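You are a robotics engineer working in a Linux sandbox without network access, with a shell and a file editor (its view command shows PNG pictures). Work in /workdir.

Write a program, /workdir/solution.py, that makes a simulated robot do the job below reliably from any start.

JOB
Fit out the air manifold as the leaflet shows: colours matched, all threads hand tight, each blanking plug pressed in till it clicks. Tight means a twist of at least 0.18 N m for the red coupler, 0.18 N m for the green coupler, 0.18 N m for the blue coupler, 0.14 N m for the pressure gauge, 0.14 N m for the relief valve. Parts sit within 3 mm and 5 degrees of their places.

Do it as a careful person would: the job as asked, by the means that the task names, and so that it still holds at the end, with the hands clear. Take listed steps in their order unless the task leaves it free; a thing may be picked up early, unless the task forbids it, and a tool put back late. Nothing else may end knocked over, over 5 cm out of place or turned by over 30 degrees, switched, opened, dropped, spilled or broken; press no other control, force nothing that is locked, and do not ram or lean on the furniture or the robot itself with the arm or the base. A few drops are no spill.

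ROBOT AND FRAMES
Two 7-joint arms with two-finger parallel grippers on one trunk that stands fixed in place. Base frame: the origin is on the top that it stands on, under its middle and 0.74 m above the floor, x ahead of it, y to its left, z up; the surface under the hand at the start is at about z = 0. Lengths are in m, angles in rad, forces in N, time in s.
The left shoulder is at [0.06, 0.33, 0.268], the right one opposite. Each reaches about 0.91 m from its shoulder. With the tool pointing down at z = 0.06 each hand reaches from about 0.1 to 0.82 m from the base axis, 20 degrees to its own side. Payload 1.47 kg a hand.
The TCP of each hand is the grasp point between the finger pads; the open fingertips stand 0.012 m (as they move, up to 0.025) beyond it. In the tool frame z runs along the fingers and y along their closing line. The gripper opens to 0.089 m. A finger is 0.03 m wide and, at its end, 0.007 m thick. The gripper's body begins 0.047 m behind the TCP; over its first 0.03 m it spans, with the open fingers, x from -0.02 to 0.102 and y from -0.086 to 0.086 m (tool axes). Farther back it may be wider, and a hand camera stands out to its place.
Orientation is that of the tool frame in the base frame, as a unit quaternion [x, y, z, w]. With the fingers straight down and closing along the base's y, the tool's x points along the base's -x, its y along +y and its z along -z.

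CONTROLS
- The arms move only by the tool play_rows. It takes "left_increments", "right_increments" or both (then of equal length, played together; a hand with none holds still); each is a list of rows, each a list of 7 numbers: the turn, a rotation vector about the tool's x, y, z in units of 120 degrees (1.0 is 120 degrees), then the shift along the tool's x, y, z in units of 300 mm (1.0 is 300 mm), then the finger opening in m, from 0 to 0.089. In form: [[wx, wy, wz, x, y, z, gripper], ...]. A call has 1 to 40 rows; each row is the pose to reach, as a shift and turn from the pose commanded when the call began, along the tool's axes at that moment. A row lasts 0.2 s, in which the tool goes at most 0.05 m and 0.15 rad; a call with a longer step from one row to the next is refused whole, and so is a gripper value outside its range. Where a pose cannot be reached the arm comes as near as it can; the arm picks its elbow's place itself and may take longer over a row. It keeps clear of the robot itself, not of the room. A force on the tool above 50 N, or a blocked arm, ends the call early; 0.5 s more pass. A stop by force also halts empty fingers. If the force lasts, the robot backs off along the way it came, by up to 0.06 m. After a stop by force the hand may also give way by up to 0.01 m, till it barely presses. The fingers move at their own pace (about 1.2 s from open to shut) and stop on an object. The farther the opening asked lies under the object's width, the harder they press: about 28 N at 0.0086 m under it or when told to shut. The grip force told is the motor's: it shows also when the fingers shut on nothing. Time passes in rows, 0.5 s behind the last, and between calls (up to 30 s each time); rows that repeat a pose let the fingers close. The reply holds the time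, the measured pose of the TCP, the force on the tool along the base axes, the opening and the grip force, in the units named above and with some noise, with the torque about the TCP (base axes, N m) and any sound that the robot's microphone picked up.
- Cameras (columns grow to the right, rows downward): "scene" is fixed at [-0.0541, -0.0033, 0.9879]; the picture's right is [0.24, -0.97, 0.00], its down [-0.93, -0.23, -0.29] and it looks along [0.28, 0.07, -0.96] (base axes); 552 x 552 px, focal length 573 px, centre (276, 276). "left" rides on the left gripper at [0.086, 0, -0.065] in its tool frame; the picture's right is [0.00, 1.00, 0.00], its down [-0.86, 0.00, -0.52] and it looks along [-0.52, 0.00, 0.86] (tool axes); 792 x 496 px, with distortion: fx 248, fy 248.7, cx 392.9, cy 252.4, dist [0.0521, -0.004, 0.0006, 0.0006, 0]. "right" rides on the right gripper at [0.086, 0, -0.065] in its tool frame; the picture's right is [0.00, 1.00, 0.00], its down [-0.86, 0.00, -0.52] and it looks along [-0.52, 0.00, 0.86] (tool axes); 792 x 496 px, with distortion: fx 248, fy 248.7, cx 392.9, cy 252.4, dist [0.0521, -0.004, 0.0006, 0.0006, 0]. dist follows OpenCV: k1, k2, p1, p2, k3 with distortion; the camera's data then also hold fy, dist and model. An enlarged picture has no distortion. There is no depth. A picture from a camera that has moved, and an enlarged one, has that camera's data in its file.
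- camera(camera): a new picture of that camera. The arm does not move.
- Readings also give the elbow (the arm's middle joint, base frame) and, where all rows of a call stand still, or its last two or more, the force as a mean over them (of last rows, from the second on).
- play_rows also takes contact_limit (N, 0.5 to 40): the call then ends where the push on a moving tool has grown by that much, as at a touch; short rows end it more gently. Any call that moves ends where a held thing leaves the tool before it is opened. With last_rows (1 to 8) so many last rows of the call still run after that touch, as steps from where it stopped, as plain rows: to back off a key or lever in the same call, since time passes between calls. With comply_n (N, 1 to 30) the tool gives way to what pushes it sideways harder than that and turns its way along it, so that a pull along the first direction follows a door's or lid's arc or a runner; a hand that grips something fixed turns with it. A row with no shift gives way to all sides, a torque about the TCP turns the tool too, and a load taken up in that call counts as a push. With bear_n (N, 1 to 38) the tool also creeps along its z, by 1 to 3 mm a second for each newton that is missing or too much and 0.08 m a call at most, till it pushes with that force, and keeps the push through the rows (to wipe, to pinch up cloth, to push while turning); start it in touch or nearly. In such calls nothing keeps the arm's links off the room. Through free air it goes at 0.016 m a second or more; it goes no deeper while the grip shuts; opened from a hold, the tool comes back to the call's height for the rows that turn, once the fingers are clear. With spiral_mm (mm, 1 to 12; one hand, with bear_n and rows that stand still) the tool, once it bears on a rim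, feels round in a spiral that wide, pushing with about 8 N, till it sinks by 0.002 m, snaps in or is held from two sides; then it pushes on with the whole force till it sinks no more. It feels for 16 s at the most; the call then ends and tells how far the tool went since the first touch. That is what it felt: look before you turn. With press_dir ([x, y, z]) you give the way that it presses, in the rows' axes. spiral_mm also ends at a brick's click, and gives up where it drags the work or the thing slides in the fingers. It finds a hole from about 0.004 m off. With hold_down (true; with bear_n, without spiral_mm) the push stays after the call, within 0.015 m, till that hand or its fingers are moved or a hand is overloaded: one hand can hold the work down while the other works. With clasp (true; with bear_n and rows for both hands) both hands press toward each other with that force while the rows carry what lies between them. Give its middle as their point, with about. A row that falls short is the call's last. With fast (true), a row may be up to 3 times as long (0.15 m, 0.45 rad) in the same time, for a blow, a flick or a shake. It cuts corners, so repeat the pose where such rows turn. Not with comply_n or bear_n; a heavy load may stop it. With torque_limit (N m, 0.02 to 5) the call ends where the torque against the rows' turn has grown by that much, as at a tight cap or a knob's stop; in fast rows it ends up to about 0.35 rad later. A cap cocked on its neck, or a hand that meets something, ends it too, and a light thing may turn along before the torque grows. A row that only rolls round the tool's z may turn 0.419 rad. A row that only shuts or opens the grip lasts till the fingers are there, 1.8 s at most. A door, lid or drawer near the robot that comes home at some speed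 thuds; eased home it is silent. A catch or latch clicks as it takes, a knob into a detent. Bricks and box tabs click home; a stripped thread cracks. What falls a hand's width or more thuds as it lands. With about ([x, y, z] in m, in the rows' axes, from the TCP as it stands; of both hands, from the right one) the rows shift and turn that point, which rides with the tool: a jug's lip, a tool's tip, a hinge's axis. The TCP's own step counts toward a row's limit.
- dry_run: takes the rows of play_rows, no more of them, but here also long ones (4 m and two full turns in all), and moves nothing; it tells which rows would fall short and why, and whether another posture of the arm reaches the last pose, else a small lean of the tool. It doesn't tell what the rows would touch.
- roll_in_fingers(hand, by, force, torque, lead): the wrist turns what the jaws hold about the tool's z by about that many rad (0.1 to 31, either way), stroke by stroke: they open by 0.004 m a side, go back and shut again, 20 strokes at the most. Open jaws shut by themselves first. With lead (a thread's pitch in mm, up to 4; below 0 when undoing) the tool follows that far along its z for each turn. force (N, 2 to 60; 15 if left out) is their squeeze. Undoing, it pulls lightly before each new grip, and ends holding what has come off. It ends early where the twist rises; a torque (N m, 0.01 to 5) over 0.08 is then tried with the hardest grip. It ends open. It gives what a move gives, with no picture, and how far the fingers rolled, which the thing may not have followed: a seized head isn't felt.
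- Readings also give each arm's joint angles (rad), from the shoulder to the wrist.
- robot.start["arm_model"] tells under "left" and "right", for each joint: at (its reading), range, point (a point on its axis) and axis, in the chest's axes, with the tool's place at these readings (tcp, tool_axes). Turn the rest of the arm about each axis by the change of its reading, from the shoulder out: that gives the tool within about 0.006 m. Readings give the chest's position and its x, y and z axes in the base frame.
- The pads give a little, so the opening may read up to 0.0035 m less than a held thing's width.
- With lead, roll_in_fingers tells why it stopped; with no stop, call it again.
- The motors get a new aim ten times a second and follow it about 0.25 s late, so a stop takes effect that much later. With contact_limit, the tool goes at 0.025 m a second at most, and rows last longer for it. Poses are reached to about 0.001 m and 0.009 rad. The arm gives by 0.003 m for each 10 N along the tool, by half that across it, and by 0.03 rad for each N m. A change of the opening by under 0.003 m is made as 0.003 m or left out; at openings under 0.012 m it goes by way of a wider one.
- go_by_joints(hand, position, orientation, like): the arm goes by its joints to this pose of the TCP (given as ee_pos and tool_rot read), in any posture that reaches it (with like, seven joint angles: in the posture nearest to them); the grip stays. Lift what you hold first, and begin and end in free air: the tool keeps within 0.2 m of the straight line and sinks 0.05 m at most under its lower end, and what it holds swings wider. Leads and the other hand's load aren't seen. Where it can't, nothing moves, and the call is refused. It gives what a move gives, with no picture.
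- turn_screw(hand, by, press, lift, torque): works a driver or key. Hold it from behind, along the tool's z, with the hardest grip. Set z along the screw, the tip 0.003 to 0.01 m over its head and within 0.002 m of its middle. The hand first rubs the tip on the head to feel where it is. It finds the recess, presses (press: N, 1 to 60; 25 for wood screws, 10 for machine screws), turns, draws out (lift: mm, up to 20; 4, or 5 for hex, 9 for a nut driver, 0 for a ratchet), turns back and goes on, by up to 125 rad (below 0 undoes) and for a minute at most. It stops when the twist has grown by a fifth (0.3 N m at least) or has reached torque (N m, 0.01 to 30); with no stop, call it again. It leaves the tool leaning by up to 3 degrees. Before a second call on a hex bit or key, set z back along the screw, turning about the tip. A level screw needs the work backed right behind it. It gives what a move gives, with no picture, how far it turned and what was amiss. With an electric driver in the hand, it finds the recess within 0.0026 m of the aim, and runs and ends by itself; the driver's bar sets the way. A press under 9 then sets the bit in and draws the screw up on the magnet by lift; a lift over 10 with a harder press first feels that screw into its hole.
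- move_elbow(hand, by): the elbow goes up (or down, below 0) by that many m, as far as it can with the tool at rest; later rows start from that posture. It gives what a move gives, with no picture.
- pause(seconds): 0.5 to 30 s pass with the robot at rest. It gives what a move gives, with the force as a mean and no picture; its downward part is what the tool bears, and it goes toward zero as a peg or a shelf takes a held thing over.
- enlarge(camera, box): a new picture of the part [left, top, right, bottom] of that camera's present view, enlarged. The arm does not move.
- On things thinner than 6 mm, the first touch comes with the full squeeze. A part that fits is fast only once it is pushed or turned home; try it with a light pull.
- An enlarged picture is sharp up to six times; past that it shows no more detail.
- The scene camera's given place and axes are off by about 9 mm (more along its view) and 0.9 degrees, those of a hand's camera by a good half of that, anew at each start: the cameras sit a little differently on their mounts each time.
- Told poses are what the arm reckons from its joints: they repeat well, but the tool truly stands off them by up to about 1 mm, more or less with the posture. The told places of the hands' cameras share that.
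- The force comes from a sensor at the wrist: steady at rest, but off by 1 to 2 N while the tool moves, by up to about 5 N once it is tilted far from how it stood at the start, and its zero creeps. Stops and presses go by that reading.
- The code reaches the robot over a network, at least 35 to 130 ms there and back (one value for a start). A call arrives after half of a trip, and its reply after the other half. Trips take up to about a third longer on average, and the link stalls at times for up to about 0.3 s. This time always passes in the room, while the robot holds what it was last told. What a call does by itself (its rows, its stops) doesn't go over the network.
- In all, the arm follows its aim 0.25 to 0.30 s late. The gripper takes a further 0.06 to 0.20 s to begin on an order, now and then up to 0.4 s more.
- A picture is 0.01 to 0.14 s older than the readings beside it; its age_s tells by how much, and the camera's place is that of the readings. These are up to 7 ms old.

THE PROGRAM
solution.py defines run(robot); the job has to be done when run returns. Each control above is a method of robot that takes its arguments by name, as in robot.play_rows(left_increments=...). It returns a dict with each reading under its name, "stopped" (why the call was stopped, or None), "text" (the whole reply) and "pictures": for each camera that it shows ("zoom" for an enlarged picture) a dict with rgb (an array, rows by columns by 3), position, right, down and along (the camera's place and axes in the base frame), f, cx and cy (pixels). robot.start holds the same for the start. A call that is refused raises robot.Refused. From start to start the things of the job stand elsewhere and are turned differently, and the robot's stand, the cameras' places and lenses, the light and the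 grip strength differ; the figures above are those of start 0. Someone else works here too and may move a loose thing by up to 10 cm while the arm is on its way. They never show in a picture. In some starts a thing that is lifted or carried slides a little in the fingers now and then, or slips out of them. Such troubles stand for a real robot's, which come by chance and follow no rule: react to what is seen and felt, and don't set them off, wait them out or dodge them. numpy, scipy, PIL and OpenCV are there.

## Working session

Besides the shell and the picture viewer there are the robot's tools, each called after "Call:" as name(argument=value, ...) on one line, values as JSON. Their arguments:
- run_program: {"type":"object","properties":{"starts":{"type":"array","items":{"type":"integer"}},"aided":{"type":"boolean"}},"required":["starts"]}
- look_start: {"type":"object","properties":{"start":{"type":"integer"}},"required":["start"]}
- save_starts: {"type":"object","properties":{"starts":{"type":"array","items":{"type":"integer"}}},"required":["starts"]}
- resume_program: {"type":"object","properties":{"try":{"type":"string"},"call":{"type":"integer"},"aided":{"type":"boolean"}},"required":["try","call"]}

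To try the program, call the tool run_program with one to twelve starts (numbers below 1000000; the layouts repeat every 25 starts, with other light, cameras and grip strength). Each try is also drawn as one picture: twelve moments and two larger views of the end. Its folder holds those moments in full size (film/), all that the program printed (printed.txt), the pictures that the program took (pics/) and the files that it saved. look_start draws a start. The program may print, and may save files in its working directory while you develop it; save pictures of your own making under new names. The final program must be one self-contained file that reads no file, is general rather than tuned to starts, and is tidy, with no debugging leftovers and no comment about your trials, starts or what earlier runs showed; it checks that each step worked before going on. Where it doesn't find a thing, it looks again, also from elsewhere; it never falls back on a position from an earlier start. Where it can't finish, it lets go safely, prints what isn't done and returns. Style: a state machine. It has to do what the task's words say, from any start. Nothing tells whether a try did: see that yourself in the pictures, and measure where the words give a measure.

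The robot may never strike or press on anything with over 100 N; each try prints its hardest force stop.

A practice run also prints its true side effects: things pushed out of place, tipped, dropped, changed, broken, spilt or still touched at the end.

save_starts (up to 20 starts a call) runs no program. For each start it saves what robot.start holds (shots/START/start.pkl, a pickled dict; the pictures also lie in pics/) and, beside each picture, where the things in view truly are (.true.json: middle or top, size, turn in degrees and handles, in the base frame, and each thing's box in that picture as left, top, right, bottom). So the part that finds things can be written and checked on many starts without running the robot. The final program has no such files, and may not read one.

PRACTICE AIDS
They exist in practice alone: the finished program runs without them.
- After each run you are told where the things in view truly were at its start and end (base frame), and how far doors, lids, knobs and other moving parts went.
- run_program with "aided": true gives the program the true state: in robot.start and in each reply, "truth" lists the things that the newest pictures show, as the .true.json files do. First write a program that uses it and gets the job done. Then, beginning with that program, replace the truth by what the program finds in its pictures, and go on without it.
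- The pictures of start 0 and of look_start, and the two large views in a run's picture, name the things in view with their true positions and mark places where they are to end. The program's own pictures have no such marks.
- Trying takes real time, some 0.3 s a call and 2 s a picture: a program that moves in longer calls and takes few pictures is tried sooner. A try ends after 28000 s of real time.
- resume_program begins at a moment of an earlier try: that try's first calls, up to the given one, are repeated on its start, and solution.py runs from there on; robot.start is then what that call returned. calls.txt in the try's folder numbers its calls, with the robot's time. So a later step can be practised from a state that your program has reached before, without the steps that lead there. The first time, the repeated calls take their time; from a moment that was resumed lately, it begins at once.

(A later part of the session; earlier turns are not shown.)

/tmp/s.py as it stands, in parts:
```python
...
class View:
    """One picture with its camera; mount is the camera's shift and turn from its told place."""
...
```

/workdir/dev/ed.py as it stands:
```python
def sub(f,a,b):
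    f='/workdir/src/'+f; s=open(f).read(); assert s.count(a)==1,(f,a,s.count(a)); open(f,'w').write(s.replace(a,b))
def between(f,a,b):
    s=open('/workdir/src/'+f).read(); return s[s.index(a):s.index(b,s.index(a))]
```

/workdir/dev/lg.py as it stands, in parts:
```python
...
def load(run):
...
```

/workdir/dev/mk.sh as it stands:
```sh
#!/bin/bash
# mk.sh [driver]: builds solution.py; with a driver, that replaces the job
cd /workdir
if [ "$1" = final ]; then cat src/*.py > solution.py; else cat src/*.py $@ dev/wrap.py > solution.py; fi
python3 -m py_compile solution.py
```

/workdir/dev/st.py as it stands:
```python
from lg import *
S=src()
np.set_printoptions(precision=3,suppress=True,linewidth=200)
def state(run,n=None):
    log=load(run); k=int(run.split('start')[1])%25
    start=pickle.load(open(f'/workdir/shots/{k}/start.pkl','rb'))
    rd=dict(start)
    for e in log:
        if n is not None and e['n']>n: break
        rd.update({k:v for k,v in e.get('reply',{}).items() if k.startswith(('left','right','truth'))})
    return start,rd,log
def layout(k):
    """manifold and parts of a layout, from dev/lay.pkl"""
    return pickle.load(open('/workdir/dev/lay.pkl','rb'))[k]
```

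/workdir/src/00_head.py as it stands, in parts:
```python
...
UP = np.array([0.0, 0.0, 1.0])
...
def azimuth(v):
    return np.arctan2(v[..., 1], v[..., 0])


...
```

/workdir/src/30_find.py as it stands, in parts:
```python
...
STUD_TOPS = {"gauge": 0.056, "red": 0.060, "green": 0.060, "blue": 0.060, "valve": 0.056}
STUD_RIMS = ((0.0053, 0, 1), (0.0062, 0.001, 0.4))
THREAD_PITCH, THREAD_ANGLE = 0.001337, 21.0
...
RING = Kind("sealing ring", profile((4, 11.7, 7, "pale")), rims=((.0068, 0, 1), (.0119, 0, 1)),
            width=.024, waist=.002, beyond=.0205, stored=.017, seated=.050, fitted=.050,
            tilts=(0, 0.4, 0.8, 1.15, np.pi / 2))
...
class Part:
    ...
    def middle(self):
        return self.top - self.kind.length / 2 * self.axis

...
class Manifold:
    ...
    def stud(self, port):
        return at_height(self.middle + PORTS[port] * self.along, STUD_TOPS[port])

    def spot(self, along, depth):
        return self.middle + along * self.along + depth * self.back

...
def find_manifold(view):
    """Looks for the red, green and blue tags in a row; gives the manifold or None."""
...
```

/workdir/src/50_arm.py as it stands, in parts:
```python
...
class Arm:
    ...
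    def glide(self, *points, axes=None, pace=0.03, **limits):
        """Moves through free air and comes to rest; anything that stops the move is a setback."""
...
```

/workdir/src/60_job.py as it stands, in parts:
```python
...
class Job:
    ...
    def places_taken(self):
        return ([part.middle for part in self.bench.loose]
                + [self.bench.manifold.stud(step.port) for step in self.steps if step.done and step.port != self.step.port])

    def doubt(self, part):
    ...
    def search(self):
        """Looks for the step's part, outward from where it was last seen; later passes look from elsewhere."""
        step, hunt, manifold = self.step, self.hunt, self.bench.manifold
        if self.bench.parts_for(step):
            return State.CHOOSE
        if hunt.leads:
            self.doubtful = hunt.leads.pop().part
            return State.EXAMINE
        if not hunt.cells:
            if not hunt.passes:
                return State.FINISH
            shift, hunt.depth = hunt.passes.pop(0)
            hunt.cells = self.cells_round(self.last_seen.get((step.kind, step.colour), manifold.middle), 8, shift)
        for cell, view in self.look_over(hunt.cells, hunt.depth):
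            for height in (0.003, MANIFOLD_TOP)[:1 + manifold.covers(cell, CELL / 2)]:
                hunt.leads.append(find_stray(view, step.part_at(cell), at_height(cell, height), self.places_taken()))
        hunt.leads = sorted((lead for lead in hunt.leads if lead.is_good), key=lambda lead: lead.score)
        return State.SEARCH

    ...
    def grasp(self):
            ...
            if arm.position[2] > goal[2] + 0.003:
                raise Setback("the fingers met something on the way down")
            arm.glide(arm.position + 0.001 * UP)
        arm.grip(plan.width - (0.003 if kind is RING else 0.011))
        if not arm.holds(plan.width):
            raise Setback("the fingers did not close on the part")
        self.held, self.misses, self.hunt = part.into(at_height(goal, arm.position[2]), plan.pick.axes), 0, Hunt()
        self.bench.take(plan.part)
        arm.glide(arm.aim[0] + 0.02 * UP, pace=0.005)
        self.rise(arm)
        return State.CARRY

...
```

View /workdir/v/a.png

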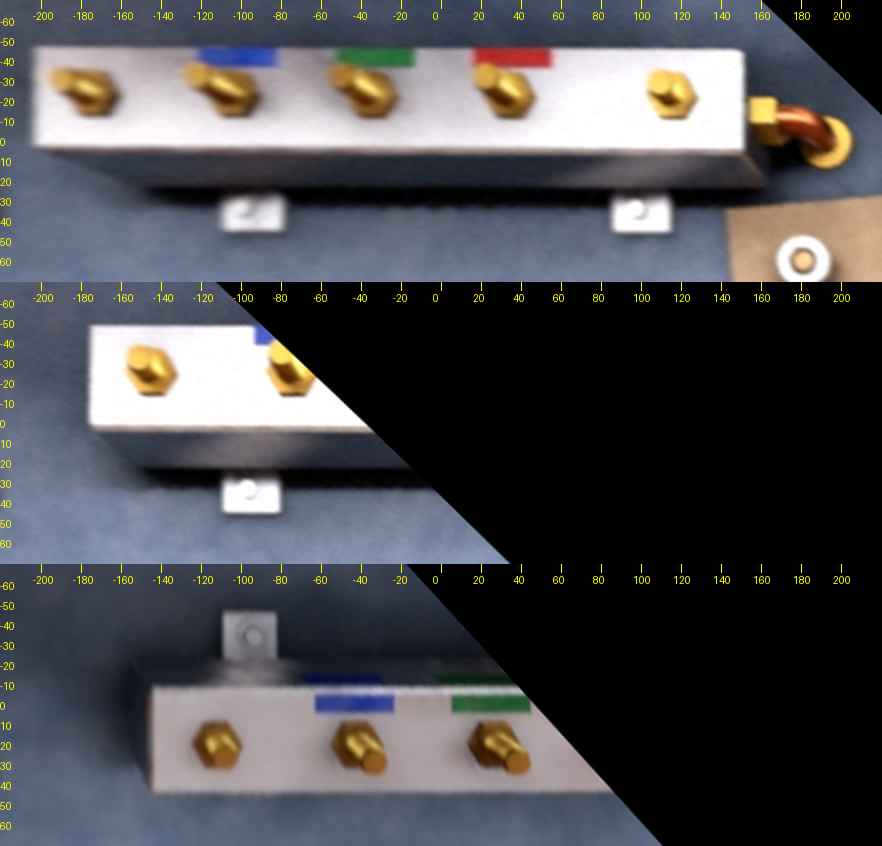

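```bash
cd /workdir/dev; export OMP_NUM_THREADS=1; python3 - <<'E'
from ed import *
sub('30_find.py','''STUD_RIMS =''','''TABS = tuple(product((-0.095, 0.1), (-0.034, 0.034)))
STUD_RIMS =''')
sub('60_job.py','''        return ([part.middle for part in self.bench.loose]
                + [self.bench.manifold.stud(step.port) for step in self.steps if step.done and step.port != self.step.port])
''','''        """Where other things are known to be, which might be taken for the step's part."""
        manifold = self.bench.manifold
        return ([part.middle for part in self.bench.loose] + [manifold.spot(*tab) for tab in TABS]
                + [manifold.stud(step.port) for step in self.steps if step.done and step.port != self.step.port])
''')
sub('60_job.py','''        hunt.leads = sorted((lead for lead in hunt.leads if lead.is_good), key=lambda lead: lead.score)
''','''        hunt.leads = sorted((lead for lead in hunt.leads if lead.is_good and lead.score > 0.95 * (step.kind is RING)),
                            key=lambda lead: lead.score)
''')
E
python3 calls.py 030_start12 176-200 | cut -c1-330; head -30 ../runs/030_start12/printed.txt | cut -c1-250
```

```text
176 examine blue l go_by_   -> [283.7 396.9 195.2] F [ 0.7  0.2 -0.2] w 88.8 t 260.0 
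177 examine blue l play_r  9r [-0. -0. 20.] -> [284.  396.5 175.9] F [ 0.4 -0.1  0.1] w 88.8 t 262.4 
179 examine blue l play_r  15r [0. 0. 0.] -> [283.7 396.1 175.4] F [ 0.8  0.3 -0.3] w 88.8 t 266.1 
181 examine blue l play_r  5r [ -0.  -0. -20.] -> [283.8 396.5 194.4] F [ 0.8  0.3 -0.3] w 88.8 t 267.8 
182 grasp blue s l play_r  1r [0 0 0] -> [283.5 396.4 194.5] F [ 0.8  0.5 -0.3] w 36.0 t 286.7 
183 grasp blue s l go_by_   -> [282.5 396.2 194.9] F [ 0.4  0.1 -0.2] w 36.0 t 288.3 
184 grasp blue s l play_r {'contact_limit': 8} 6r [ 30.9   0.  109.9] -> [282.8 398.7  81.1] F [ 0.3  0.  -0.3] w 35.6 t 293.9 
185 grasp blue s l play_r {'contact_limit': 5} 20r [12.9 -0.  50.4] -> [283.3 399.1  29.6] F [ 0.7 -0.3  2.3] w 36.0 t 298.5 
186 grasp blue s l play_r  1r [0 0 0] -> [283.8 399.8  29.9] F [1.  0.9 2.8] w 23.6 t 299.9 
187 grasp blue s l play_r  6r [ -4.9   0.  -19.4] -> [283.7 400.7  32.7] F [-0.3  0.2  3.1] w 21.2 t 300.8 stops so far: 1, the hardest at 50 N | stopped in row 2 (left hand): the force on the tool passed its limit at 50 N (the readings are from after the stop)
188 recover blue r pause {'seconds': 2}  -> [ 345.6 -238.   319.9] F [ 0.3 -0.3 -0.1] w 38.8 t 303.4 stops so far: 1, the hardest at 50 N
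189 recover blue l play_r  1r [0 0 0] -> [283.9 400.6  32.7] F [-0.1  0.1  2.9] w 21.2 t 304.2 stops so far: 1, the hardest at 50 N
190 recover blue l play_r  1r [0 0 0] -> [284.5 399.8  32.2] F [ 0.4 -0.2 -0.3] w 36.4 t 305.4 stops so far: 1, the hardest at 50 N
191 recover blue l play_r  11r [ -40.1    0.2 -157.3] -> [284.  400.1 194.7] F [ 0.5  0.2 -0.5] w 36.4 t 308.2 stops so far: 1, the hardest at 50 N
192 examine blue l play_r  1r [0 0 0] -> [284.  400.1 194.4] F [ 0.5  0.2 -0.6] w 88.8 t 310.2 stops so far: 1, the hardest at 50 N
193 examine blue l go_by_   -> [283.3 397.3 194.6] F [ 0.6  0.3 -0.2] w 88.8 t 311.2 stops so far: 1, the hardest at 50 N
194 examine blue l play_r  9r [-0. -0. 20.] -> [283.3 397.7 174.9] F [ 0.8  0.5 -0.4] w 88.8 t 313.6 stops so far: 1, the hardest at 50 N
196 examine blue l play_r  15r [0. 0. 0.] -> [283.4 397.6 174.9] F [ 0.6  0.6 -0.2] w 88.8 t 317.3 stops so far: 1, the hardest at 50 N
198 examine blue l play_r  5r [ -0.   0. -20.] -> [283.3 397.4 195.6] F [ 0.6  0.6 -0.1] w 88.8 t 319.0 stops so far: 1, the hardest at 50 N
199 grasp blue s l play_r  1r [0 0 0] -> [283.2 397.3 195.4] F [ 0.6  0.8 -0.1] w 36.0 t 336.3 stops so far: 1, the hardest at 50 N
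200 grasp blue s l go_by_   -> [295.4 399.8 195.2] F [0.3 0.9 0.2] w 36.0 t 337.8 stops so far: 1, the hardest at 50 N
[91] DROP top sealing ring at [0.22 0.38 0.19] [0.283, 0.397, 0.006] 21
sealing ring on the red port: dropped
[94] ex>SEAR
[101] se>CHOO
[167] se>CHOO
[174] ex>CHOO [282 397   8] 19
[181] seali l -0.25>0.07 port c4 w0.024
sealing ring on the blue port: the left hand was stopped: stopped in row 2 (left hand): the force on the tool passed its limit at 50 N (the readings are from after the stop); the commanded pose is now the measured one
[191] ex>CHOO [295 400   6] 9
[198] seali l 0.00>0.16 port c3 w0.024
sealing ring on the blue port: the left hand was stopped: stopped in row 5 (left hand): the held thing left the tool; the commanded pose is now the measured one
[213] ex>CHOO [215 -35  52] 90
[220] seali l -0.52>1.05 port c32 w0.024
sealing ring on the blue port: the fingers did not close on the part
[227] ex>CHOO [217 -40  53] 90
[234] seali l 0.00>0.00 rest c60 w0.024
sealing ring on the blue port: the fingers did not close on the part
[241] ex>CHOO [217 -36  47] 78
[248] seali r 0.00>0.00 rest c61 w0.024
sealing ring on the blue port: the fingers did not close on the part
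[256] ex>CHOO [205 -17   4] 74
[263] seali r -0.25>-0.25 rest c149 w0.024
sealing ring on the blue port: the right hand was stopped: stopped in row 7 (right hand): the force on the tool changed by as much as was asked; the commanded pose now lies on the row's line, as far along as the tool got
[268] ex>CHOO [217  11  58] 90
[275] seali r 0.00>0.00 rest c60 w0.024
sealing ring on the blue port: the fingers did not close on the part
[282] ex>CHOO [219  32  54] 79
[289] seali l 0.00>0.00 rest c60 w0.024
sealing ring on the blue port: the fingers did not close on the part
[297] ex>CHOO [219  29  54] 79
```

```bash
cd /workdir/dev; export OMP_NUM_THREADS=1; python3 - <<'E'
from ed import *
sub('60_job.py','arm.glide(arm.aim[0] + 0.02 * UP, pace=0.005)','arm.glide(arm.aim[0] + 0.02 * UP, pace=0.005, contact_limit=25)')
E
cat > fm.py <<'E'
"""find_manifold on saved starts"""
from st import *
for k in range(25):
    start=pickle.load(open(f'/workdir/shots/{k}/start.pkl','rb')); r=[]
    for c,p in start['pictures'].items():
        m=S.find_manifold(S.View(p)); r.append(f'{c[0]} '+(f'{(m.middle[:2]*1e3).round()} {np.degrees(S.azimuth(m.along)):.0f}' if m else '-'))
    print(k,*r)
E
python3 fm.py; cd ..; dev/mk.sh dev/trace.py dev/drop.py
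```

```text
0 s [186.  22.] 91 r - l -
1 s - r - l -
2 s - r - l [199. 232.] 90
3 s [202.  38.] 92 r - l -
4 s [198.   9.] 90 r - l -
5 s [182. 111.] 90 r - l -
6 s [190. -61.] 90 r - l -
7 s [ 195. -175.] 90 r - l -
8 s [193.  27.] 91 r - l -
9 s [188. 119.] 90 r - l -
10 s [179.   9.] 90 r - l -
11 s [201.   0.] 90 r - l -
12 s [191.  18.] 89 r [189.  19.] 90 l -
13 s [215.  34.] 89 r - l -
14 s - r - l -
15 s [189.  20.] 90 r - l -
16 s [177.  35.] 91 r - l -
17 s [214.  22.] 90 r - l -
18 s [190.  26.] 90 r - l -
19 s - r - l [191. 238.] 89
20 s [187. 116.] 87 r - l [197. 123.] 89
21 s - r - l -
22 s [193.  38.] 90 r - l -
23 s [205.   5.] 90 r - l -
24 s [ 195. -172.] 91 r - l -
```

Call:
run_program(starts=[12,15,4,10,16,17], aided=true)

```text
start 12: the program ran to its end; ended at 1415 s after 568 calls; force stops 0; side effects: none; picture: runs/031_start12/film.png
truly, at the start (base frame, m): sealing ring middle [0.211, 0.376, 0.015], turned -109.0 degrees; sealing ring middle [0.185, 0.301, 0.015], turned -109.0 degrees; sealing ring middle [0.177, -0.24, 0.015], turned -90.0 degrees; red coupler middle [0.247, 0.279, 0.028], turned -109.0 degrees; red blanking plug middle [0.31, 0.258, 0.027], turned -109.0 degrees; green coupler middle [0.243, -0.24, 0.028], turned -90.0 degrees; green blanking plug middle [0.309, -0.239, 0.027], turned -90.0 degrees; blue coupler middle [0.244, -0.32, 0.028], turned -90.0 degrees; blue blanking plug middle [0.31, -0.319, 0.027], turned -90.0 degrees; pressure gauge middle [0.317, 0.342, 0.024], turned -109.0 degrees; relief valve middle [0.178, -0.32, 0.029], turned -90.0 degrees; leaflet middle [0.549, 0.109, 0.133], turned -80.0 degrees; parts board middle [0.244, -0.28, 0.011], turned -90.0 degrees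; parts board middle [0.26, 0.317, 0.011], turned -109.0 degrees
truly, at the end (base frame, m): sealing ring middle [0.195, 0.082, 0.048], turned -134.0 degrees; sealing ring middle [0.195, 0.02, 0.048], turned 171.0 degrees; sealing ring middle [0.194, -0.042, 0.048], turned -30.0 degrees; red coupler middle [0.195, 0.082, 0.073], turned -138.0 degrees; red blanking plug middle [0.195, 0.082, 0.101], turned -157.0 degrees; green coupler middle [0.195, 0.02, 0.073], turned -97.0 degrees; green blanking plug middle [0.195, 0.02, 0.101], turned -44.0 degrees; blue coupler middle [0.195, -0.042, 0.073], turned -21.0 degrees; blue blanking plug middle [0.195, -0.042, 0.101], turned -59.0 degrees; pressure gauge middle [0.195, 0.155, 0.065], turned 167.0 degrees; relief valve middle [0.195, -0.105, 0.07], turned -85.0 degrees; parts board middle [0.244, -0.28, 0.011], turned -90.0 degrees; leaflet middle [0.549, 0.109, 0.133], turned -80.0 degrees; parts board middle [0.26, 0.316, 0.011], turned -109.0 degrees
[91] DROP top sealing ring at [0.22 0.38 0.19] [0.216, 0.378, 0.014] 43
sealing ring on the red port: dropped
[94] ex>CHOO [215 378  16] 42
[101] seali l -0.52>0.21 port c12 w0.024
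[274] DROP mid coupler at [ 0.27 -0.2   0.21] [0.268, -0.165, 0.014] 90
coupler on the blue port: dropped
[277] ex>CHOO [ 267 -165   13] 90
[284] coupl r -0.40>1.17 port c20 w0.027
[344] DROP low pressure gauge at [0.32 0.34 0.09] [0.316, 0.341, 0.024] 0
pressure gauge on the gauge port: dropped
[348] ex>CHOO [316 341  27] 0
[355] press l 0.00>0.00 port c1 w0.05
[362] pressure gauge on the gauge port slid [-6.1  0.   1. ]
relief valve on the valve port: the fingers did not close on the part
[408] ex>CHOO [ 177 -320   28] 0
[415] relie r -0.13>-0.13 port c12 w0.024
[502] DROP mid blanking plug at [ 0.25 -0.12  0.23] [0.256, -0.121, 0.02] 0
blanking plug on the green port: dropped
[505] ex>CHOO [ 255 -121   21] 0
[512] blank l 0.00>0.00 port c0 w0.018
calls 568 clock 1415.3

start 15: the program ran to its end; ended at 1593 s after 624 calls; force stops 0; side effects: none; picture: runs/031_start15/film.png
truly, at the start (base frame, m): sealing ring middle [0.264, 0.417, 0.015], turned -108.0 degrees; sealing ring middle [0.239, 0.342, 0.015], turned -108.0 degrees; sealing ring middle [0.178, -0.259, 0.015], turned -81.0 degrees; red coupler middle [0.302, 0.321, 0.028], turned -108.0 degrees; red blanking plug middle [0.364, 0.3, 0.027], turned -108.0 degrees; green coupler middle [0.243, -0.249, 0.028], turned -81.0 degrees; green blanking plug middle [0.308, -0.239, 0.027], turned -81.0 degrees; blue coupler middle [0.255, -0.328, 0.028], turned -81.0 degrees; blue blanking plug middle [0.32, -0.318, 0.027], turned -81.0 degrees; pressure gauge middle [0.37, 0.385, 0.024], turned -108.0 degrees; relief valve middle [0.19, -0.338, 0.029], turned -81.0 degrees; leaflet middle [0.514, -0.073, 0.133], turned -84.0 degrees; parts board middle [0.249, -0.288, 0.011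], turned -81.0 degrees; parts board middle [0.314, 0.359, 0.011], turned -108.0 degrees
truly, at the end (base frame, m): sealing ring middle [0.195, 0.081, 0.048], turned 93.0 degrees; sealing ring middle [0.195, 0.02, 0.048], turned 156.0 degrees; sealing ring middle [0.195, -0.042, 0.048], turned -33.0 degrees; red coupler middle [0.195, 0.082, 0.073], turned -153.0 degrees; red blanking plug middle [0.195, 0.082, 0.101], turned -144.0 degrees; green coupler middle [0.195, 0.02, 0.073], turned 109.0 degrees; green blanking plug middle [0.195, 0.02, 0.101], turned -22.0 degrees; blue coupler middle [0.195, -0.042, 0.073], turned -19.0 degrees; blue blanking plug middle [0.195, -0.042, 0.101], turned -45.0 degrees; pressure gauge middle [0.195, 0.155, 0.065], turned -106.0 degrees; relief valve middle [0.195, -0.105, 0.07], turned 121.0 degrees; parts board middle [0.248, -0.289, 0.011], turned -81.0 degrees; leaflet middle [0.516, -0.072, 0.133], turned -84.0 degrees; parts board middle [0.314, 0.359, 0.011], turned -108.0 degrees; can of leak finder middle [0.605, 0.52, 0.103], turned -90.0 degrees
[93] DROP mid sealing ring at [0.3  0.25 0.2 ] [0.299, 0.259, 0.002] 180
sealing ring on the red port: dropped
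[96] ex>CHOO [298 259   1] 0
[103] seali l 0.00>0.00 port c1 w0.024
sealing ring on the red port: the fingers met something on the way down
[109] ex>CHOO [299 259   1] 0
[116] seali l 0.00>0.00 port c1 w0.024
sealing ring on the red port: the fingers met something on the way down
[122] ex>CHOO [299 259   2] 9
[129] seali l 0.00>-0.16 port c3 w0.024
[256] DROP mid coupler at [ 0.23 -0.12  0.22] [0.401, -0.144, 0.014] 90
coupler on the green port: dropped
[259] ex>SEAR
[279] se>EXAM
[279] ex>CHOO [ 400 -145   13] 90
[285] coupl l -0.40>1.17 port c22 w0.027
[425] DROP top relief valve at [ 0.22 -0.34  0.2 ] [0.244, -0.386, 0.013] 102
relief valve on the valve port: dropped
[428] ex>SEAR
[449] se>EXAM
[449] ex>CHOO [ 243 -386   13] 104
[455] relie r -0.25>-0.25 rest c67 w0.024
[464] set_down>EXAM
[468] ex>CHOO [286 -52  13] 90
[476] relie r -0.40>1.17 port c20 w0.024
[561] DROP mid blanking plug at [ 0.29 -0.11  0.2 ] [0.286, -0.108, 0.02] 0
blanking plug on the green port: dropped
[564] ex>CHOO [ 286 -109   20] 0
[571] blank r 0.00>0.00 port c0 w0.018
calls 624 clock 1592.5

start 4: the program ran to its end; ended at 1461 s after 626 calls; force stops 0; side effects: air relief on the floor; picture: runs/031_start4/film.png
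truly, at the start (base frame, m): sealing ring middle [0.294, 0.309, 0.015], turned -91.0 degrees; sealing ring middle [0.292, 0.229, 0.015], turned -91.0 degrees; sealing ring middle [0.253, -0.16, 0.015], turned -113.0 degrees; red coupler middle [0.358, 0.228, 0.028], turned -91.0 degrees; red blanking plug middle [0.424, 0.227, 0.027], turned -91.0 degrees; green coupler middle [0.314, -0.186, 0.028], turned -113.0 degrees; green blanking plug middle [0.375, -0.212, 0.027], turned -113.0 degrees; blue coupler middle [0.283, -0.26, 0.028], turned -113.0 degrees; blue blanking plug middle [0.343, -0.285, 0.027], turned -113.0 degrees; pressure gauge middle [0.405, 0.309, 0.024], turned -91.0 degrees; relief valve middle [0.222, -0.234, 0.029], turned -113.0 degrees; parts board middle [0.298, -0.223, 0.011], turned -113.0 degrees; leaflet middle [0.576, 0.02, 0.133], turned -90.0 degrees; parts board middle [0.359, 0.268, 0.011], turned -91.0 degrees
truly, at the end (base frame, m): sealing ring middle [0.195, 0.082, 0.048], turned -56.0 degrees; sealing ring middle [0.195, 0.02, 0.048], turned -152.0 degrees; sealing ring middle [0.195, -0.043, 0.048], turned -89.0 degrees; red coupler middle [0.195, 0.082, 0.073], turned 172.0 degrees; red blanking plug middle [0.424, 0.227, 0.027], turned -91.0 degrees; green coupler middle [0.195, 0.02, 0.073], turned -97.0 degrees; green blanking plug middle [0.375, -0.212, 0.027], turned -113.0 degrees; blue coupler middle [0.195, -0.042, 0.073], turned -83.0 degrees; blue blanking plug middle [0.343, -0.285, 0.027], turned -113.0 degrees; pressure gauge middle [0.195, 0.155, 0.065], turned -66.0 degrees; relief valve middle [0.537, -0.658, -0.726], turned -143.0 degrees; bottle of descaler middle [0.585, -0.75, 0.1], turned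 -90.0 degrees
[94] DROP top sealing ring at [0.29 0.31 0.2 ] [0.288, 0.309, 0.014] 43
sealing ring on the red port: dropped
[97] ex>CHOO [289 309  14] 43
[104] seali l 0.00>0.75 port c22 w0.024
[148] ex>CHOO
[193] DROP mid coupler at [0.29 0.14 0.2 ] [0.322, 0.115, 0.014] 90
coupler on the red port: dropped
[196] ex>CHOO [322 116  13] 90
[203] coupl l -0.40>1.17 port c39 w0.027
[377] DROP top relief valve at [ 0.22 -0.23  0.2 ] [0.542, -0.653, -0.726] 91
relief valve on the valve port: dropped
[380] ex>SEAR
[397] se>EXAM
[397] ex>SEAR
[478] se>EXAM
[478] ex>SEAR
[501] se>EXAM
[501] ex>SEAR
[542] se>EXAM
[542] ex>SEAR
[548] se>EXAM
[548] ex>SEAR
[576] se>EXAM
[576] ex>SEAR
[582] se>EXAM
[582] ex>SEAR
[626] se>FINI
not done: relief valve on the valve port
not done: blanking plug on the red port
not done: blanking plug on the green port
not done: blanking plug on the blue port
calls 626 clock 1460.8

start 10: the program ran to its end; ended at 2130 s after 775 calls; force stops 0; side effects: none; picture: runs/031_start10/film.png
truly, at the start (base frame, m): sealing ring middle [0.29, 0.342, 0.015], turned -106.0 degrees; sealing ring middle [0.268, 0.265, 0.015], turned -106.0 degrees; sealing ring middle [0.222, -0.218, 0.015], turned -93.0 degrees; red coupler middle [0.331, 0.246, 0.028], turned -106.0 degrees; red blanking plug middle [0.395, 0.228, 0.027], turned -106.0 degrees; green coupler middle [0.288, -0.222, 0.028], turned -93.0 degrees; green blanking plug middle [0.354, -0.225, 0.027], turned -93.0 degrees; blue coupler middle [0.284, -0.302, 0.028], turned -93.0 degrees; blue blanking plug middle [0.35, -0.305, 0.027], turned -93.0 degrees; pressure gauge middle [0.397, 0.312, 0.024], turned -106.0 degrees; relief valve middle [0.218, -0.298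, 0.029], turned -93.0 degrees; leaflet middle [0.58, 0.019, 0.133], turned -90.0 degrees; parts board middle [0.286, -0.262, 0.011], turned -93.0 degrees; parts board middle [0.342, 0.285, 0.011], turned -106.0 degrees
truly, at the end (base frame, m): sealing ring middle [0.195, 0.082, 0.048], turned -154.0 degrees; sealing ring middle [0.195, 0.02, 0.048], turned -85.0 degrees; sealing ring middle [0.194, -0.042, 0.048], turned -98.0 degrees; red coupler middle [0.195, 0.082, 0.073], turned -126.0 degrees; red blanking plug middle [0.195, 0.082, 0.101], turned -167.0 degrees; green coupler middle [0.195, 0.02, 0.073], turned -53.0 degrees; green blanking plug middle [0.195, 0.02, 0.101], turned -68.0 degrees; blue coupler middle [0.195, -0.042, 0.073], turned -40.0 degrees; blue blanking plug middle [0.195, -0.042, 0.101], turned -57.0 degrees; pressure gauge middle [0.195, 0.155, 0.065], turned -161.0 degrees; relief valve middle [0.195, -0.105, 0.07], turned 138.0 degrees; parts board middle [0.286, -0.261, 0.011], turned -93.0 degrees; parts board middle [0.342, 0.285, 0.011], turned -106.0 degrees; leaflet middle [0.58, 0.019, 0.133], turned -90.0 degrees; can of leak finder middle [0.605, 0.52, 0.103], turned -90.0 degrees
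[140] DROP low sealing ring at [ 0.22 -0.22  0.08]
sealing ring on the blue port: dropped
[144] ex>CHOO [ 223 -216   15] 0
[152] seali l 0.00>0.00 port c3 w0.024
[169] ex>CHOO
[265] DROP low coupler at [ 0.29 -0.3   0.09] [0.285, -0.301, 0.028] 0
coupler on the blue port: dropped
[269] ex>CHOO [ 287 -300   28] 0
[276] coupl r 0.00>0.00 port c1 w0.027
[375] DROP mid relief valve at [ 0.24 -0.21  0.21] [0.27, -0.217, 0.017] 91
relief valve on the valve port: dropped
[378] ex>SEAR
[394] se>EXAM
[394] ex>CHOO [ 271 -216   17] 90
[400] relie r 0.00>0.00 rest c61 w0.048
[408] set_down>EXAM
[412] ex>CHOO [275 -61  11] 90
[419] relie l 0.00>0.00 rest c60 w0.024
[428] set_down>EXAM
[432] ex>CHOO [269  22  13] 90
[439] relie l 0.00>0.00 rest c60 w0.024
[447] set_down>EXAM
[451] ex>CHOO [269  22  13] 90
[458] relie l 0.00>0.00 rest c60 w0.024
[466] set_down>EXAM
[470] ex>CHOO [271  25  13] 90
[477] relie l 0.00>0.00 rest c60 w0.024
[485] set_down>EXAM
[489] ex>CHOO [270  23  12] 90
[496] relie l 0.00>0.00 rest c60 w0.024
[504] set_down>EXAM
[508] ex>CHOO [270  23  12] 90
[515] relie l 0.00>0.00 rest c60 w0.024
[523] set_down>EXAM
[527] ex>CHOO [270  22  12] 90
[534] relie l 0.00>0.00 rest c60 w0.024
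[542] set_down>EXAM
[546] ex>CHOO [270  22  13] 90
[553] relie l 0.00>0.00 rest c60 w0.024
[561] set_down>EXAM
[565] ex>CHOO [270  23  12] 90
[572] relie l 0.00>0.00 rest c60 w0.024
relief valve on the valve port: the fingers did not close on the part
[579] ex>SEAR
[597] se>EXAM
[597] ex>SEAR
[603] se>EXAM
[603] ex>SEAR
[609] se>EXAM
[609] ex>CHOO [324 -20  12] 90
[616] relie r -0.40>1.17 port c21 w0.024
[721] ex>CHOO [ 352 -304   26] 0
[728] blank r 0.00>0.00 port c1 w0.018
[740] DROP mid blanking plug at [ 0.31 -0.15  0.2 ] [0.31, -0.154, 0.02] 0
blanking plug on the blue port: dropped
[743] ex>CHOO [ 312 -153   20] 0
[750] blank r 0.00>0.00 port c0 w0.018
calls 775 clock 2129.7

start 16: the program ran to its end; ended at 1340 s after 526 calls; force stops 0; side effects: none; picture: runs/031_start16/film.png
truly, at the start (base frame, m): sealing ring middle [0.284, 0.377, 0.015], turned -100.0 degrees; sealing ring middle [0.27, 0.298, 0.015], turned -100.0 degrees; sealing ring middle [0.244, -0.194, 0.015], turned -77.0 degrees; red coupler middle [0.335, 0.287, 0.028], turned -100.0 degrees; red blanking plug middle [0.4, 0.275, 0.027], turned -100.0 degrees; green coupler middle [0.308, -0.179, 0.028], turned -77.0 degrees; green blanking plug middle [0.373, -0.165, 0.027], turned -77.0 degrees; blue coupler middle [0.326, -0.258, 0.028], turned -77.0 degrees; blue blanking plug middle [0.39, -0.243, 0.027], turned -77.0 degrees; pressure gauge middle [0.394, 0.359, 0.024], turned -100.0 degrees; relief valve middle [0.261, -0.272, 0.029], turned -77.0 degrees; leaflet middle [0.582, 0.098, 0.133], turned -92.0 degrees; parts board middle [0.317, -0.219, 0.011], turned -77.0 degrees; parts board middle [0.342, 0.326, 0.011], turned -100.0 degrees
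truly, at the end (base frame, m): sealing ring middle [0.196, 0.082, 0.048], turned -128.0 degrees; sealing ring middle [0.195, 0.021, 0.048], turned -64.0 degrees; sealing ring middle [0.195, -0.042, 0.048], turned -90.0 degrees; red coupler middle [0.195, 0.082, 0.073], turned -120.0 degrees; red blanking plug middle [0.195, 0.082, 0.101], turned -148.0 degrees; green coupler middle [0.195, 0.02, 0.073], turned -51.0 degrees; green blanking plug middle [0.195, 0.02, 0.101], turned -53.0 degrees; blue coupler middle [0.195, -0.042, 0.073], turned -71.0 degrees; blue blanking plug middle [0.195, -0.042, 0.101], turned -58.0 degrees; pressure gauge middle [0.195, 0.155, 0.065], turned -169.0 degrees; relief valve middle [0.195, -0.105, 0.07], turned -106.0 degrees; parts board middle [0.318, -0.217, 0.011], turned -77.0 degrees; parts board middle [0.342, 0.326, 0.011], turned -100.0 degrees; leaflet middle [0.582, 0.098, 0.133], turned -92.0 degrees; can of leak finder middle [0.605, 0.52, 0.103], turned -90.0 degrees
[93] DROP mid sealing ring at [0.29 0.23 0.2 ] [0.27, 0.209, 0.002] 0
sealing ring on the red port: dropped
[96] ex>CHOO [269 210   2] 0
[103] seali l 0.00>0.00 port c1 w0.024
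[184] DROP low coupler at [0.33 0.29 0.09] [0.335, 0.287, 0.028] 0
coupler on the red port: dropped
[188] ex>CHOO [334 287  28] 0
[195] coupl l 0.00>0.00 port c1 w0.027
[370] DROP low relief valve at [ 0.26 -0.27  0.09] [0.261, -0.271, 0.029] 0
relief valve on the valve port: dropped
[374] ex>CHOO [ 263 -271   30] 0
[383] relie l 0.00>0.00 port c1 w0.024
[489] DROP low blanking plug at [ 0.39 -0.24  0.1 ] [0.391, -0.242, 0.027] 0
blanking plug on the blue port: dropped
[493] ex>CHOO [ 392 -241   27] 0
[500] blank r 0.00>0.00 port c2 w0.018
calls 526 clock 1339.7

start 17: the program ran to its end; ended at 1426 s after 539 calls; force stops 0; side effects: none; picture: runs/031_start17/film.png
truly, at the start (base frame, m): sealing ring middle [0.214, 0.366, 0.015], turned -82.0 degrees; sealing ring middle [0.226, 0.287, 0.015], turned -82.0 degrees; sealing ring middle [0.253, -0.295, 0.015], turned -58.0 degrees; red coupler middle [0.291, 0.296, 0.028], turned -82.0 degrees; red blanking plug middle [0.356, 0.306, 0.027], turned -82.0 degrees; green coupler middle [0.309, -0.26, 0.028], turned -58.0 degrees; green blanking plug middle [0.365, -0.224, 0.027], turned -58.0 degrees; blue coupler middle [0.352, -0.327, 0.028], turned -58.0 degrees; blue blanking plug middle [0.408, -0.292, 0.027], turned -58.0 degrees; pressure gauge middle [0.324, 0.384, 0.024], turned -82.0 degrees; relief valve middle [0.296, -0.363, 0.029], turned -58.0 degrees; leaflet middle [0.55, 0.099, 0.133], turned -87.0 degrees; parts board middle [0.331, -0.294, 0.011], turned -58.0 degrees; parts board middle [0.285, 0.336, 0.011], turned -82.0 degrees
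truly, at the end (base frame, m): sealing ring middle [0.195, 0.082, 0.048], turned 171.0 degrees; sealing ring middle [0.195, 0.021, 0.048], turned -87.0 degrees; sealing ring middle [0.195, -0.043, 0.048], turned -95.0 degrees; red coupler middle [0.195, 0.082, 0.073], turned -118.0 degrees; red blanking plug middle [0.195, 0.082, 0.101], turned -129.0 degrees; green coupler middle [0.195, 0.02, 0.073], turned -28.0 degrees; green blanking plug middle [0.195, 0.02, 0.101], turned -70.0 degrees; blue coupler middle [0.195, -0.042, 0.073], turned -29.0 degrees; blue blanking plug middle [0.195, -0.042, 0.101], turned -10.0 degrees; pressure gauge middle [0.195, 0.155, 0.065], turned -170.0 degrees; relief valve middle [0.195, -0.105, 0.07], turned -30.0 degrees; parts board middle [0.285, 0.336, 0.011], turned -82.0 degrees; leaflet middle [0.55, 0.099, 0.133], turned -87.0 degrees; parts board middle [0.331, -0.293, 0.011], turned -58.0 degrees; can of leak finder middle [0.605, 0.52, 0.103], turned -90.0 degrees
[116] DROP low sealing ring at [0.23 0.28 0.08] [0.225, 0.284, 0.016] 20
sealing ring on the green port: dropped
[120] ex>CHOO [225 284  17] 19
[127] seali l 0.40>0.74 port c17 w0.024
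[189] DROP low coupler at [0.29 0.3  0.09] [0.29, 0.297, 0.028] 0
coupler on the red port: dropped
[193] ex>CHOO [291 297  28] 0
[200] coupl l 0.00>0.00 port c1 w0.027
[341] DROP low pressure gauge at [0.32 0.39 0.09] [0.324, 0.385, 0.024] 0
pressure gauge on the gauge port: dropped
[345] ex>CHOO [324 385  27] 0
[352] press l 0.00>0.00 port c1 w0.05
[475] DROP top blanking plug at [ 0.37 -0.22  0.19] [0.365, -0.224, 0.027] 0
blanking plug on the green port: dropped
[478] ex>CHOO [ 366 -223   27] 0
[485] blank r 0.00>0.00 port c1 w0.018
calls 539 clock 1425.8
```

```bash
cd /workdir/dev; export OMP_NUM_THREADS=1; python3 calls.py 031_start12 398-425 x | cut -c1-260; echo; python3 calls.py 031_start15 104-136 | grep -v examine | cut -c1-260; python3 ev.py 031_start12 | grep -i slide
```

```text
398 grasp valve  r go_by_   -> [ 466.6 -301.3  275.9] F [ 0.8 -0.3  1.2] w 41.6 t 1018.2 
399 grasp valve  r go_by_   -> [ 224.4 -317.3  195.3] F [ 0.7 -0.6 -0.1] w 41.6 t 1019.8 
400 enlarge grasp valve relief valve
401 grasp valve  r play_r  6r [-29.8 -16.5 102.7] -> [ 178.8 -319.9   97.1] F [ 0.4 -0.9  0. ] w 41.6 t 1021.8 
402 enlarge grasp valve relief valve
403 grasp valve  r play_r  3r [ 0.7 -0.   3.9] -> [ 178.8 -319.4   92.9] F [ 0.1 -0.9 -0.1] w 41.6 t 1023.1 
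404 grasp valve  r play_r {'contact_limit': 5} 19r [ 6.5  0.  49.7] -> [ 179.2 -319.2   77. ] F [ 0.4 -0.9 -0.3] w 41.6 t 1025.1 
405 grasp valve  r play_r  1r [0 0 0] -> [ 179.2 -319.3   77. ] F [ 0.6 -1.   0.1] w 12.8 t 1026.3 
406 recover valv r play_r  1r [0 0 0] -> [ 179.2 -319.3   77. ] F [ 0.4 -1.   0. ] w 42.0 t 1027.7 
407 recover valv r play_r  11r [  23.2   14.8 -156.5] -> [ 224.7 -315.4  229.6] F [-0.1 -0.8 -0.5] w 42.0 t 1030.5 
408 recover valv r play_r  4r [ 4.4 -0.3 34.3] -> [ 224.2 -315.4  194.5] F [ 0.3 -1.  -0.1] w 42.0 t 1032.0 
409 examine valv r play_r  1r [0 0 0] -> [ 224.3 -315.3  194.5] F [ 0.5 -0.9  0. ] w 88.4 t 1034.0 
410 examine valv r go_by_   -> [ 259.5 -313.8  195.4] F [ 0.2 -0.7  0.2] w 88.4 t 1035.9 
411 examine valv r play_r  9r [-0. -0. 20.] -> [ 259.8 -314.6  175.1] F [ 0.5 -0.6  0.2] w 88.4 t 1038.3 
412 enlarge examine valve relief valve
413 examine valv r play_r  15r [0. 0. 0.] -> [ 259.8 -314.7  174.9] F [ 0.3 -0.8 -0.1] w 88.4 t 1042.0 
414 enlarge examine valve relief valve
415 examine valv r play_r  5r [  0.  -0. -20.] -> [ 259.4 -314.7  195.1] F [ 0.3 -0.9 -0.1] w 88.4 t 1043.7 
416 grasp valve  r play_r  1r [0 0 0] -> [ 259.3 -314.7  195. ] F [ 0.5 -0.8 -0.1] w 35.6 t 1058.4 
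417 grasp valve  r go_by_   -> [ 224.6 -317.   195.4] F [ 0.2 -1.   0.2] w 35.6 t 1060.0 
418 grasp valve  r play_r {'contact_limit': 8} 6r [-13.3  38.  105.4] -> [ 178.3 -322.4   92.7] F [ 0.1 -0.8  0.1] w 35.6 t 1065.5 
419 grasp valve  r play_r {'contact_limit': 5} 19r [ 6.5  0.  49.6] -> [ 178.3 -321.9   57.4] F [ 0.2 -0.9  0. ] w 35.6 t 1068.7 
420 grasp valve  r play_r  1r [0 0 0] -> [ 178.3 -321.8   57.4] F [ 0.4 -0.9  0.1] w 22.8 t 1070.1 
421 grasp valve  r play_r {'contact_limit': 25} 6r [ -2.6  -0.  -19.8] -> [ 178.2 -322.2   77.7] F [ 0.2 -1.1 -0.8] w 22.8 t 1071.9 
422 grasp valve  r play_r {'contact_limit': 25} 6r [ 1.8 -0.3 15.4] -> [ 178.4 -321.7   61.8] F [ 0.1 -0.8 -0.8] w 22.8 t 1073.8 
423 grasp valve  r play_r  10r [  11.4  -36.6 -135.4] -> [ 224.5 -318.1  195.2] F [-0.3 -1.1 -0.6] w 22.8 t 1076.4 
424 carry valve  r go_by_   -> [ 234.7 -214.4  195.1] F [ 0.1 -1.  -0.7] w 22.8 t 1077.8 
425 carry valve  r go_by_   -> [ 193.6 -104.8  195.5] F [ 0.1 -1.2 -0.8] w 22.8 t 1079.1 

104 grasp red se l play_r  1r [0 0 0] -> [295.8 250.  195.4] F [-0.3 -0.4 -0.2] w 35.5 t 129.8 
105 grasp red se l go_by_   -> [298.5 259.1 195.3] F [-0.5 -0.5 -0.2] w 35.5 t 131.3 
106 grasp red se l play_r {'contact_limit': 8} 6r [  0.    0.  119.9] -> [297.8 259.6  75.2] F [-0.5 -0.3  0. ] w 35.5 t 137.2 
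107 grasp red se l play_r {'contact_limit': 5} 20r [-0.  0. 52.] -> [298.4 259.1  29.4] F [-0.5  0.2  0.8] w 35.9 t 141.5 stopped in row 18 (left hand): CONTACT
108 recover red  l play_r  1r [0 0 0] -> [298.5 259.   29.4] F [-0.1 -0.1  0.5] w 35.5 t 142.4 
109 recover red  l play_r  11r [  -0.3   -0.1 -165.6] -> [298.  259.5 195.1] F [-0.4 -0.4  0. ] w 35.5 t 145.2 
117 grasp red se l play_r  1r [0 0 0] -> [298.2 258.9 194.8] F [-0.6 -0.1 -0.4] w 35.5 t 170.3 
118 grasp red se l go_by_   -> [299.1 259.4 194.9] F [-0.6 -0.1 -0.1] w 35.5 t 172.1 
119 grasp red se l play_r {'contact_limit': 8} 6r [  0.   -0.  119.5] -> [298.9 258.9  75.7] F [-0.6 -0.4  0. ] w 35.5 t 177.9 
120 grasp red se l play_r {'contact_limit': 5} 20r [-0.  0. 52.] -> [298.6 259.6  29.3] F [-0.5  0.   0.9] w 35.5 t 182.2 stopped in row 18 (left hand): CONTACT
121 recover red  l play_r  1r [0 0 0] -> [298.7 259.6  29.3] F [-0.6 -0.1  0.5] w 35.5 t 183.1 
122 recover red  l play_r  11r [   0.3    0.6 -165.7] -> [298.9 260.4 195.3] F [-0.5 -0.3 -0.2] w 35.5 t 186.0 
130 grasp red se l play_r  1r [0 0 0] -> [298.7 259.3 195. ] F [-0.5 -0.2 -0.3] w 35.9 t 214.0 
131 grasp red se l go_by_   -> [298.5 259.3 196.1] F [-0.6 -0.1 -0.1] w 35.9 t 217.0 
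132 grasp red se l go_by_   -> [298.3 259.2 194.5] F [-0.5 -0.5 -0.1] w 35.9 t 220.0 
133 grasp red se l play_r {'contact_limit': 8} 8r [ -0.   -0.  121.4] -> [298.4 258.8  73.8] F [-0.4 -0.5  0.1] w 35.9 t 226.0 
134 grasp red se l play_r {'contact_limit': 5} 20r [-0.  0. 52.] -> [298.7 258.9  24.4] F [-0.8 -0.2  1. ] w 35.9 t 230.4 stopped in row 19 (left hand): CONTACT
135 grasp red se l play_r  3r [ 0.  0. -1.] -> [298.7 259.   25.4] F [-0.6 -0.3  0.1] w 35.9 t 231.7 
136 grasp red se l play_r  1r [0 0 0] -> [298.7 259.   25.4] F [-0.5 -0.2  0. ] w 24.2 t 233.1 
12 | 109 carry red sealing ring SLIDE [-1.  1. -0.] tilt 24
12 | 110 carry red sealing ring SLIDE [ 0.  0. -0.] tilt 2
12 | 134 carry green sealing ring SLIDE [-0. -1. -3.] tilt 0
12 | 293 carry blue coupler SLIDE [-1. -0. -0.] tilt 43
12 | 294 carry blue coupler SLIDE [-0. -0. -0.] tilt 1
12 | 364 carry gauge pressure gauge SLIDE [-4. -0. -0.] tilt 0
```

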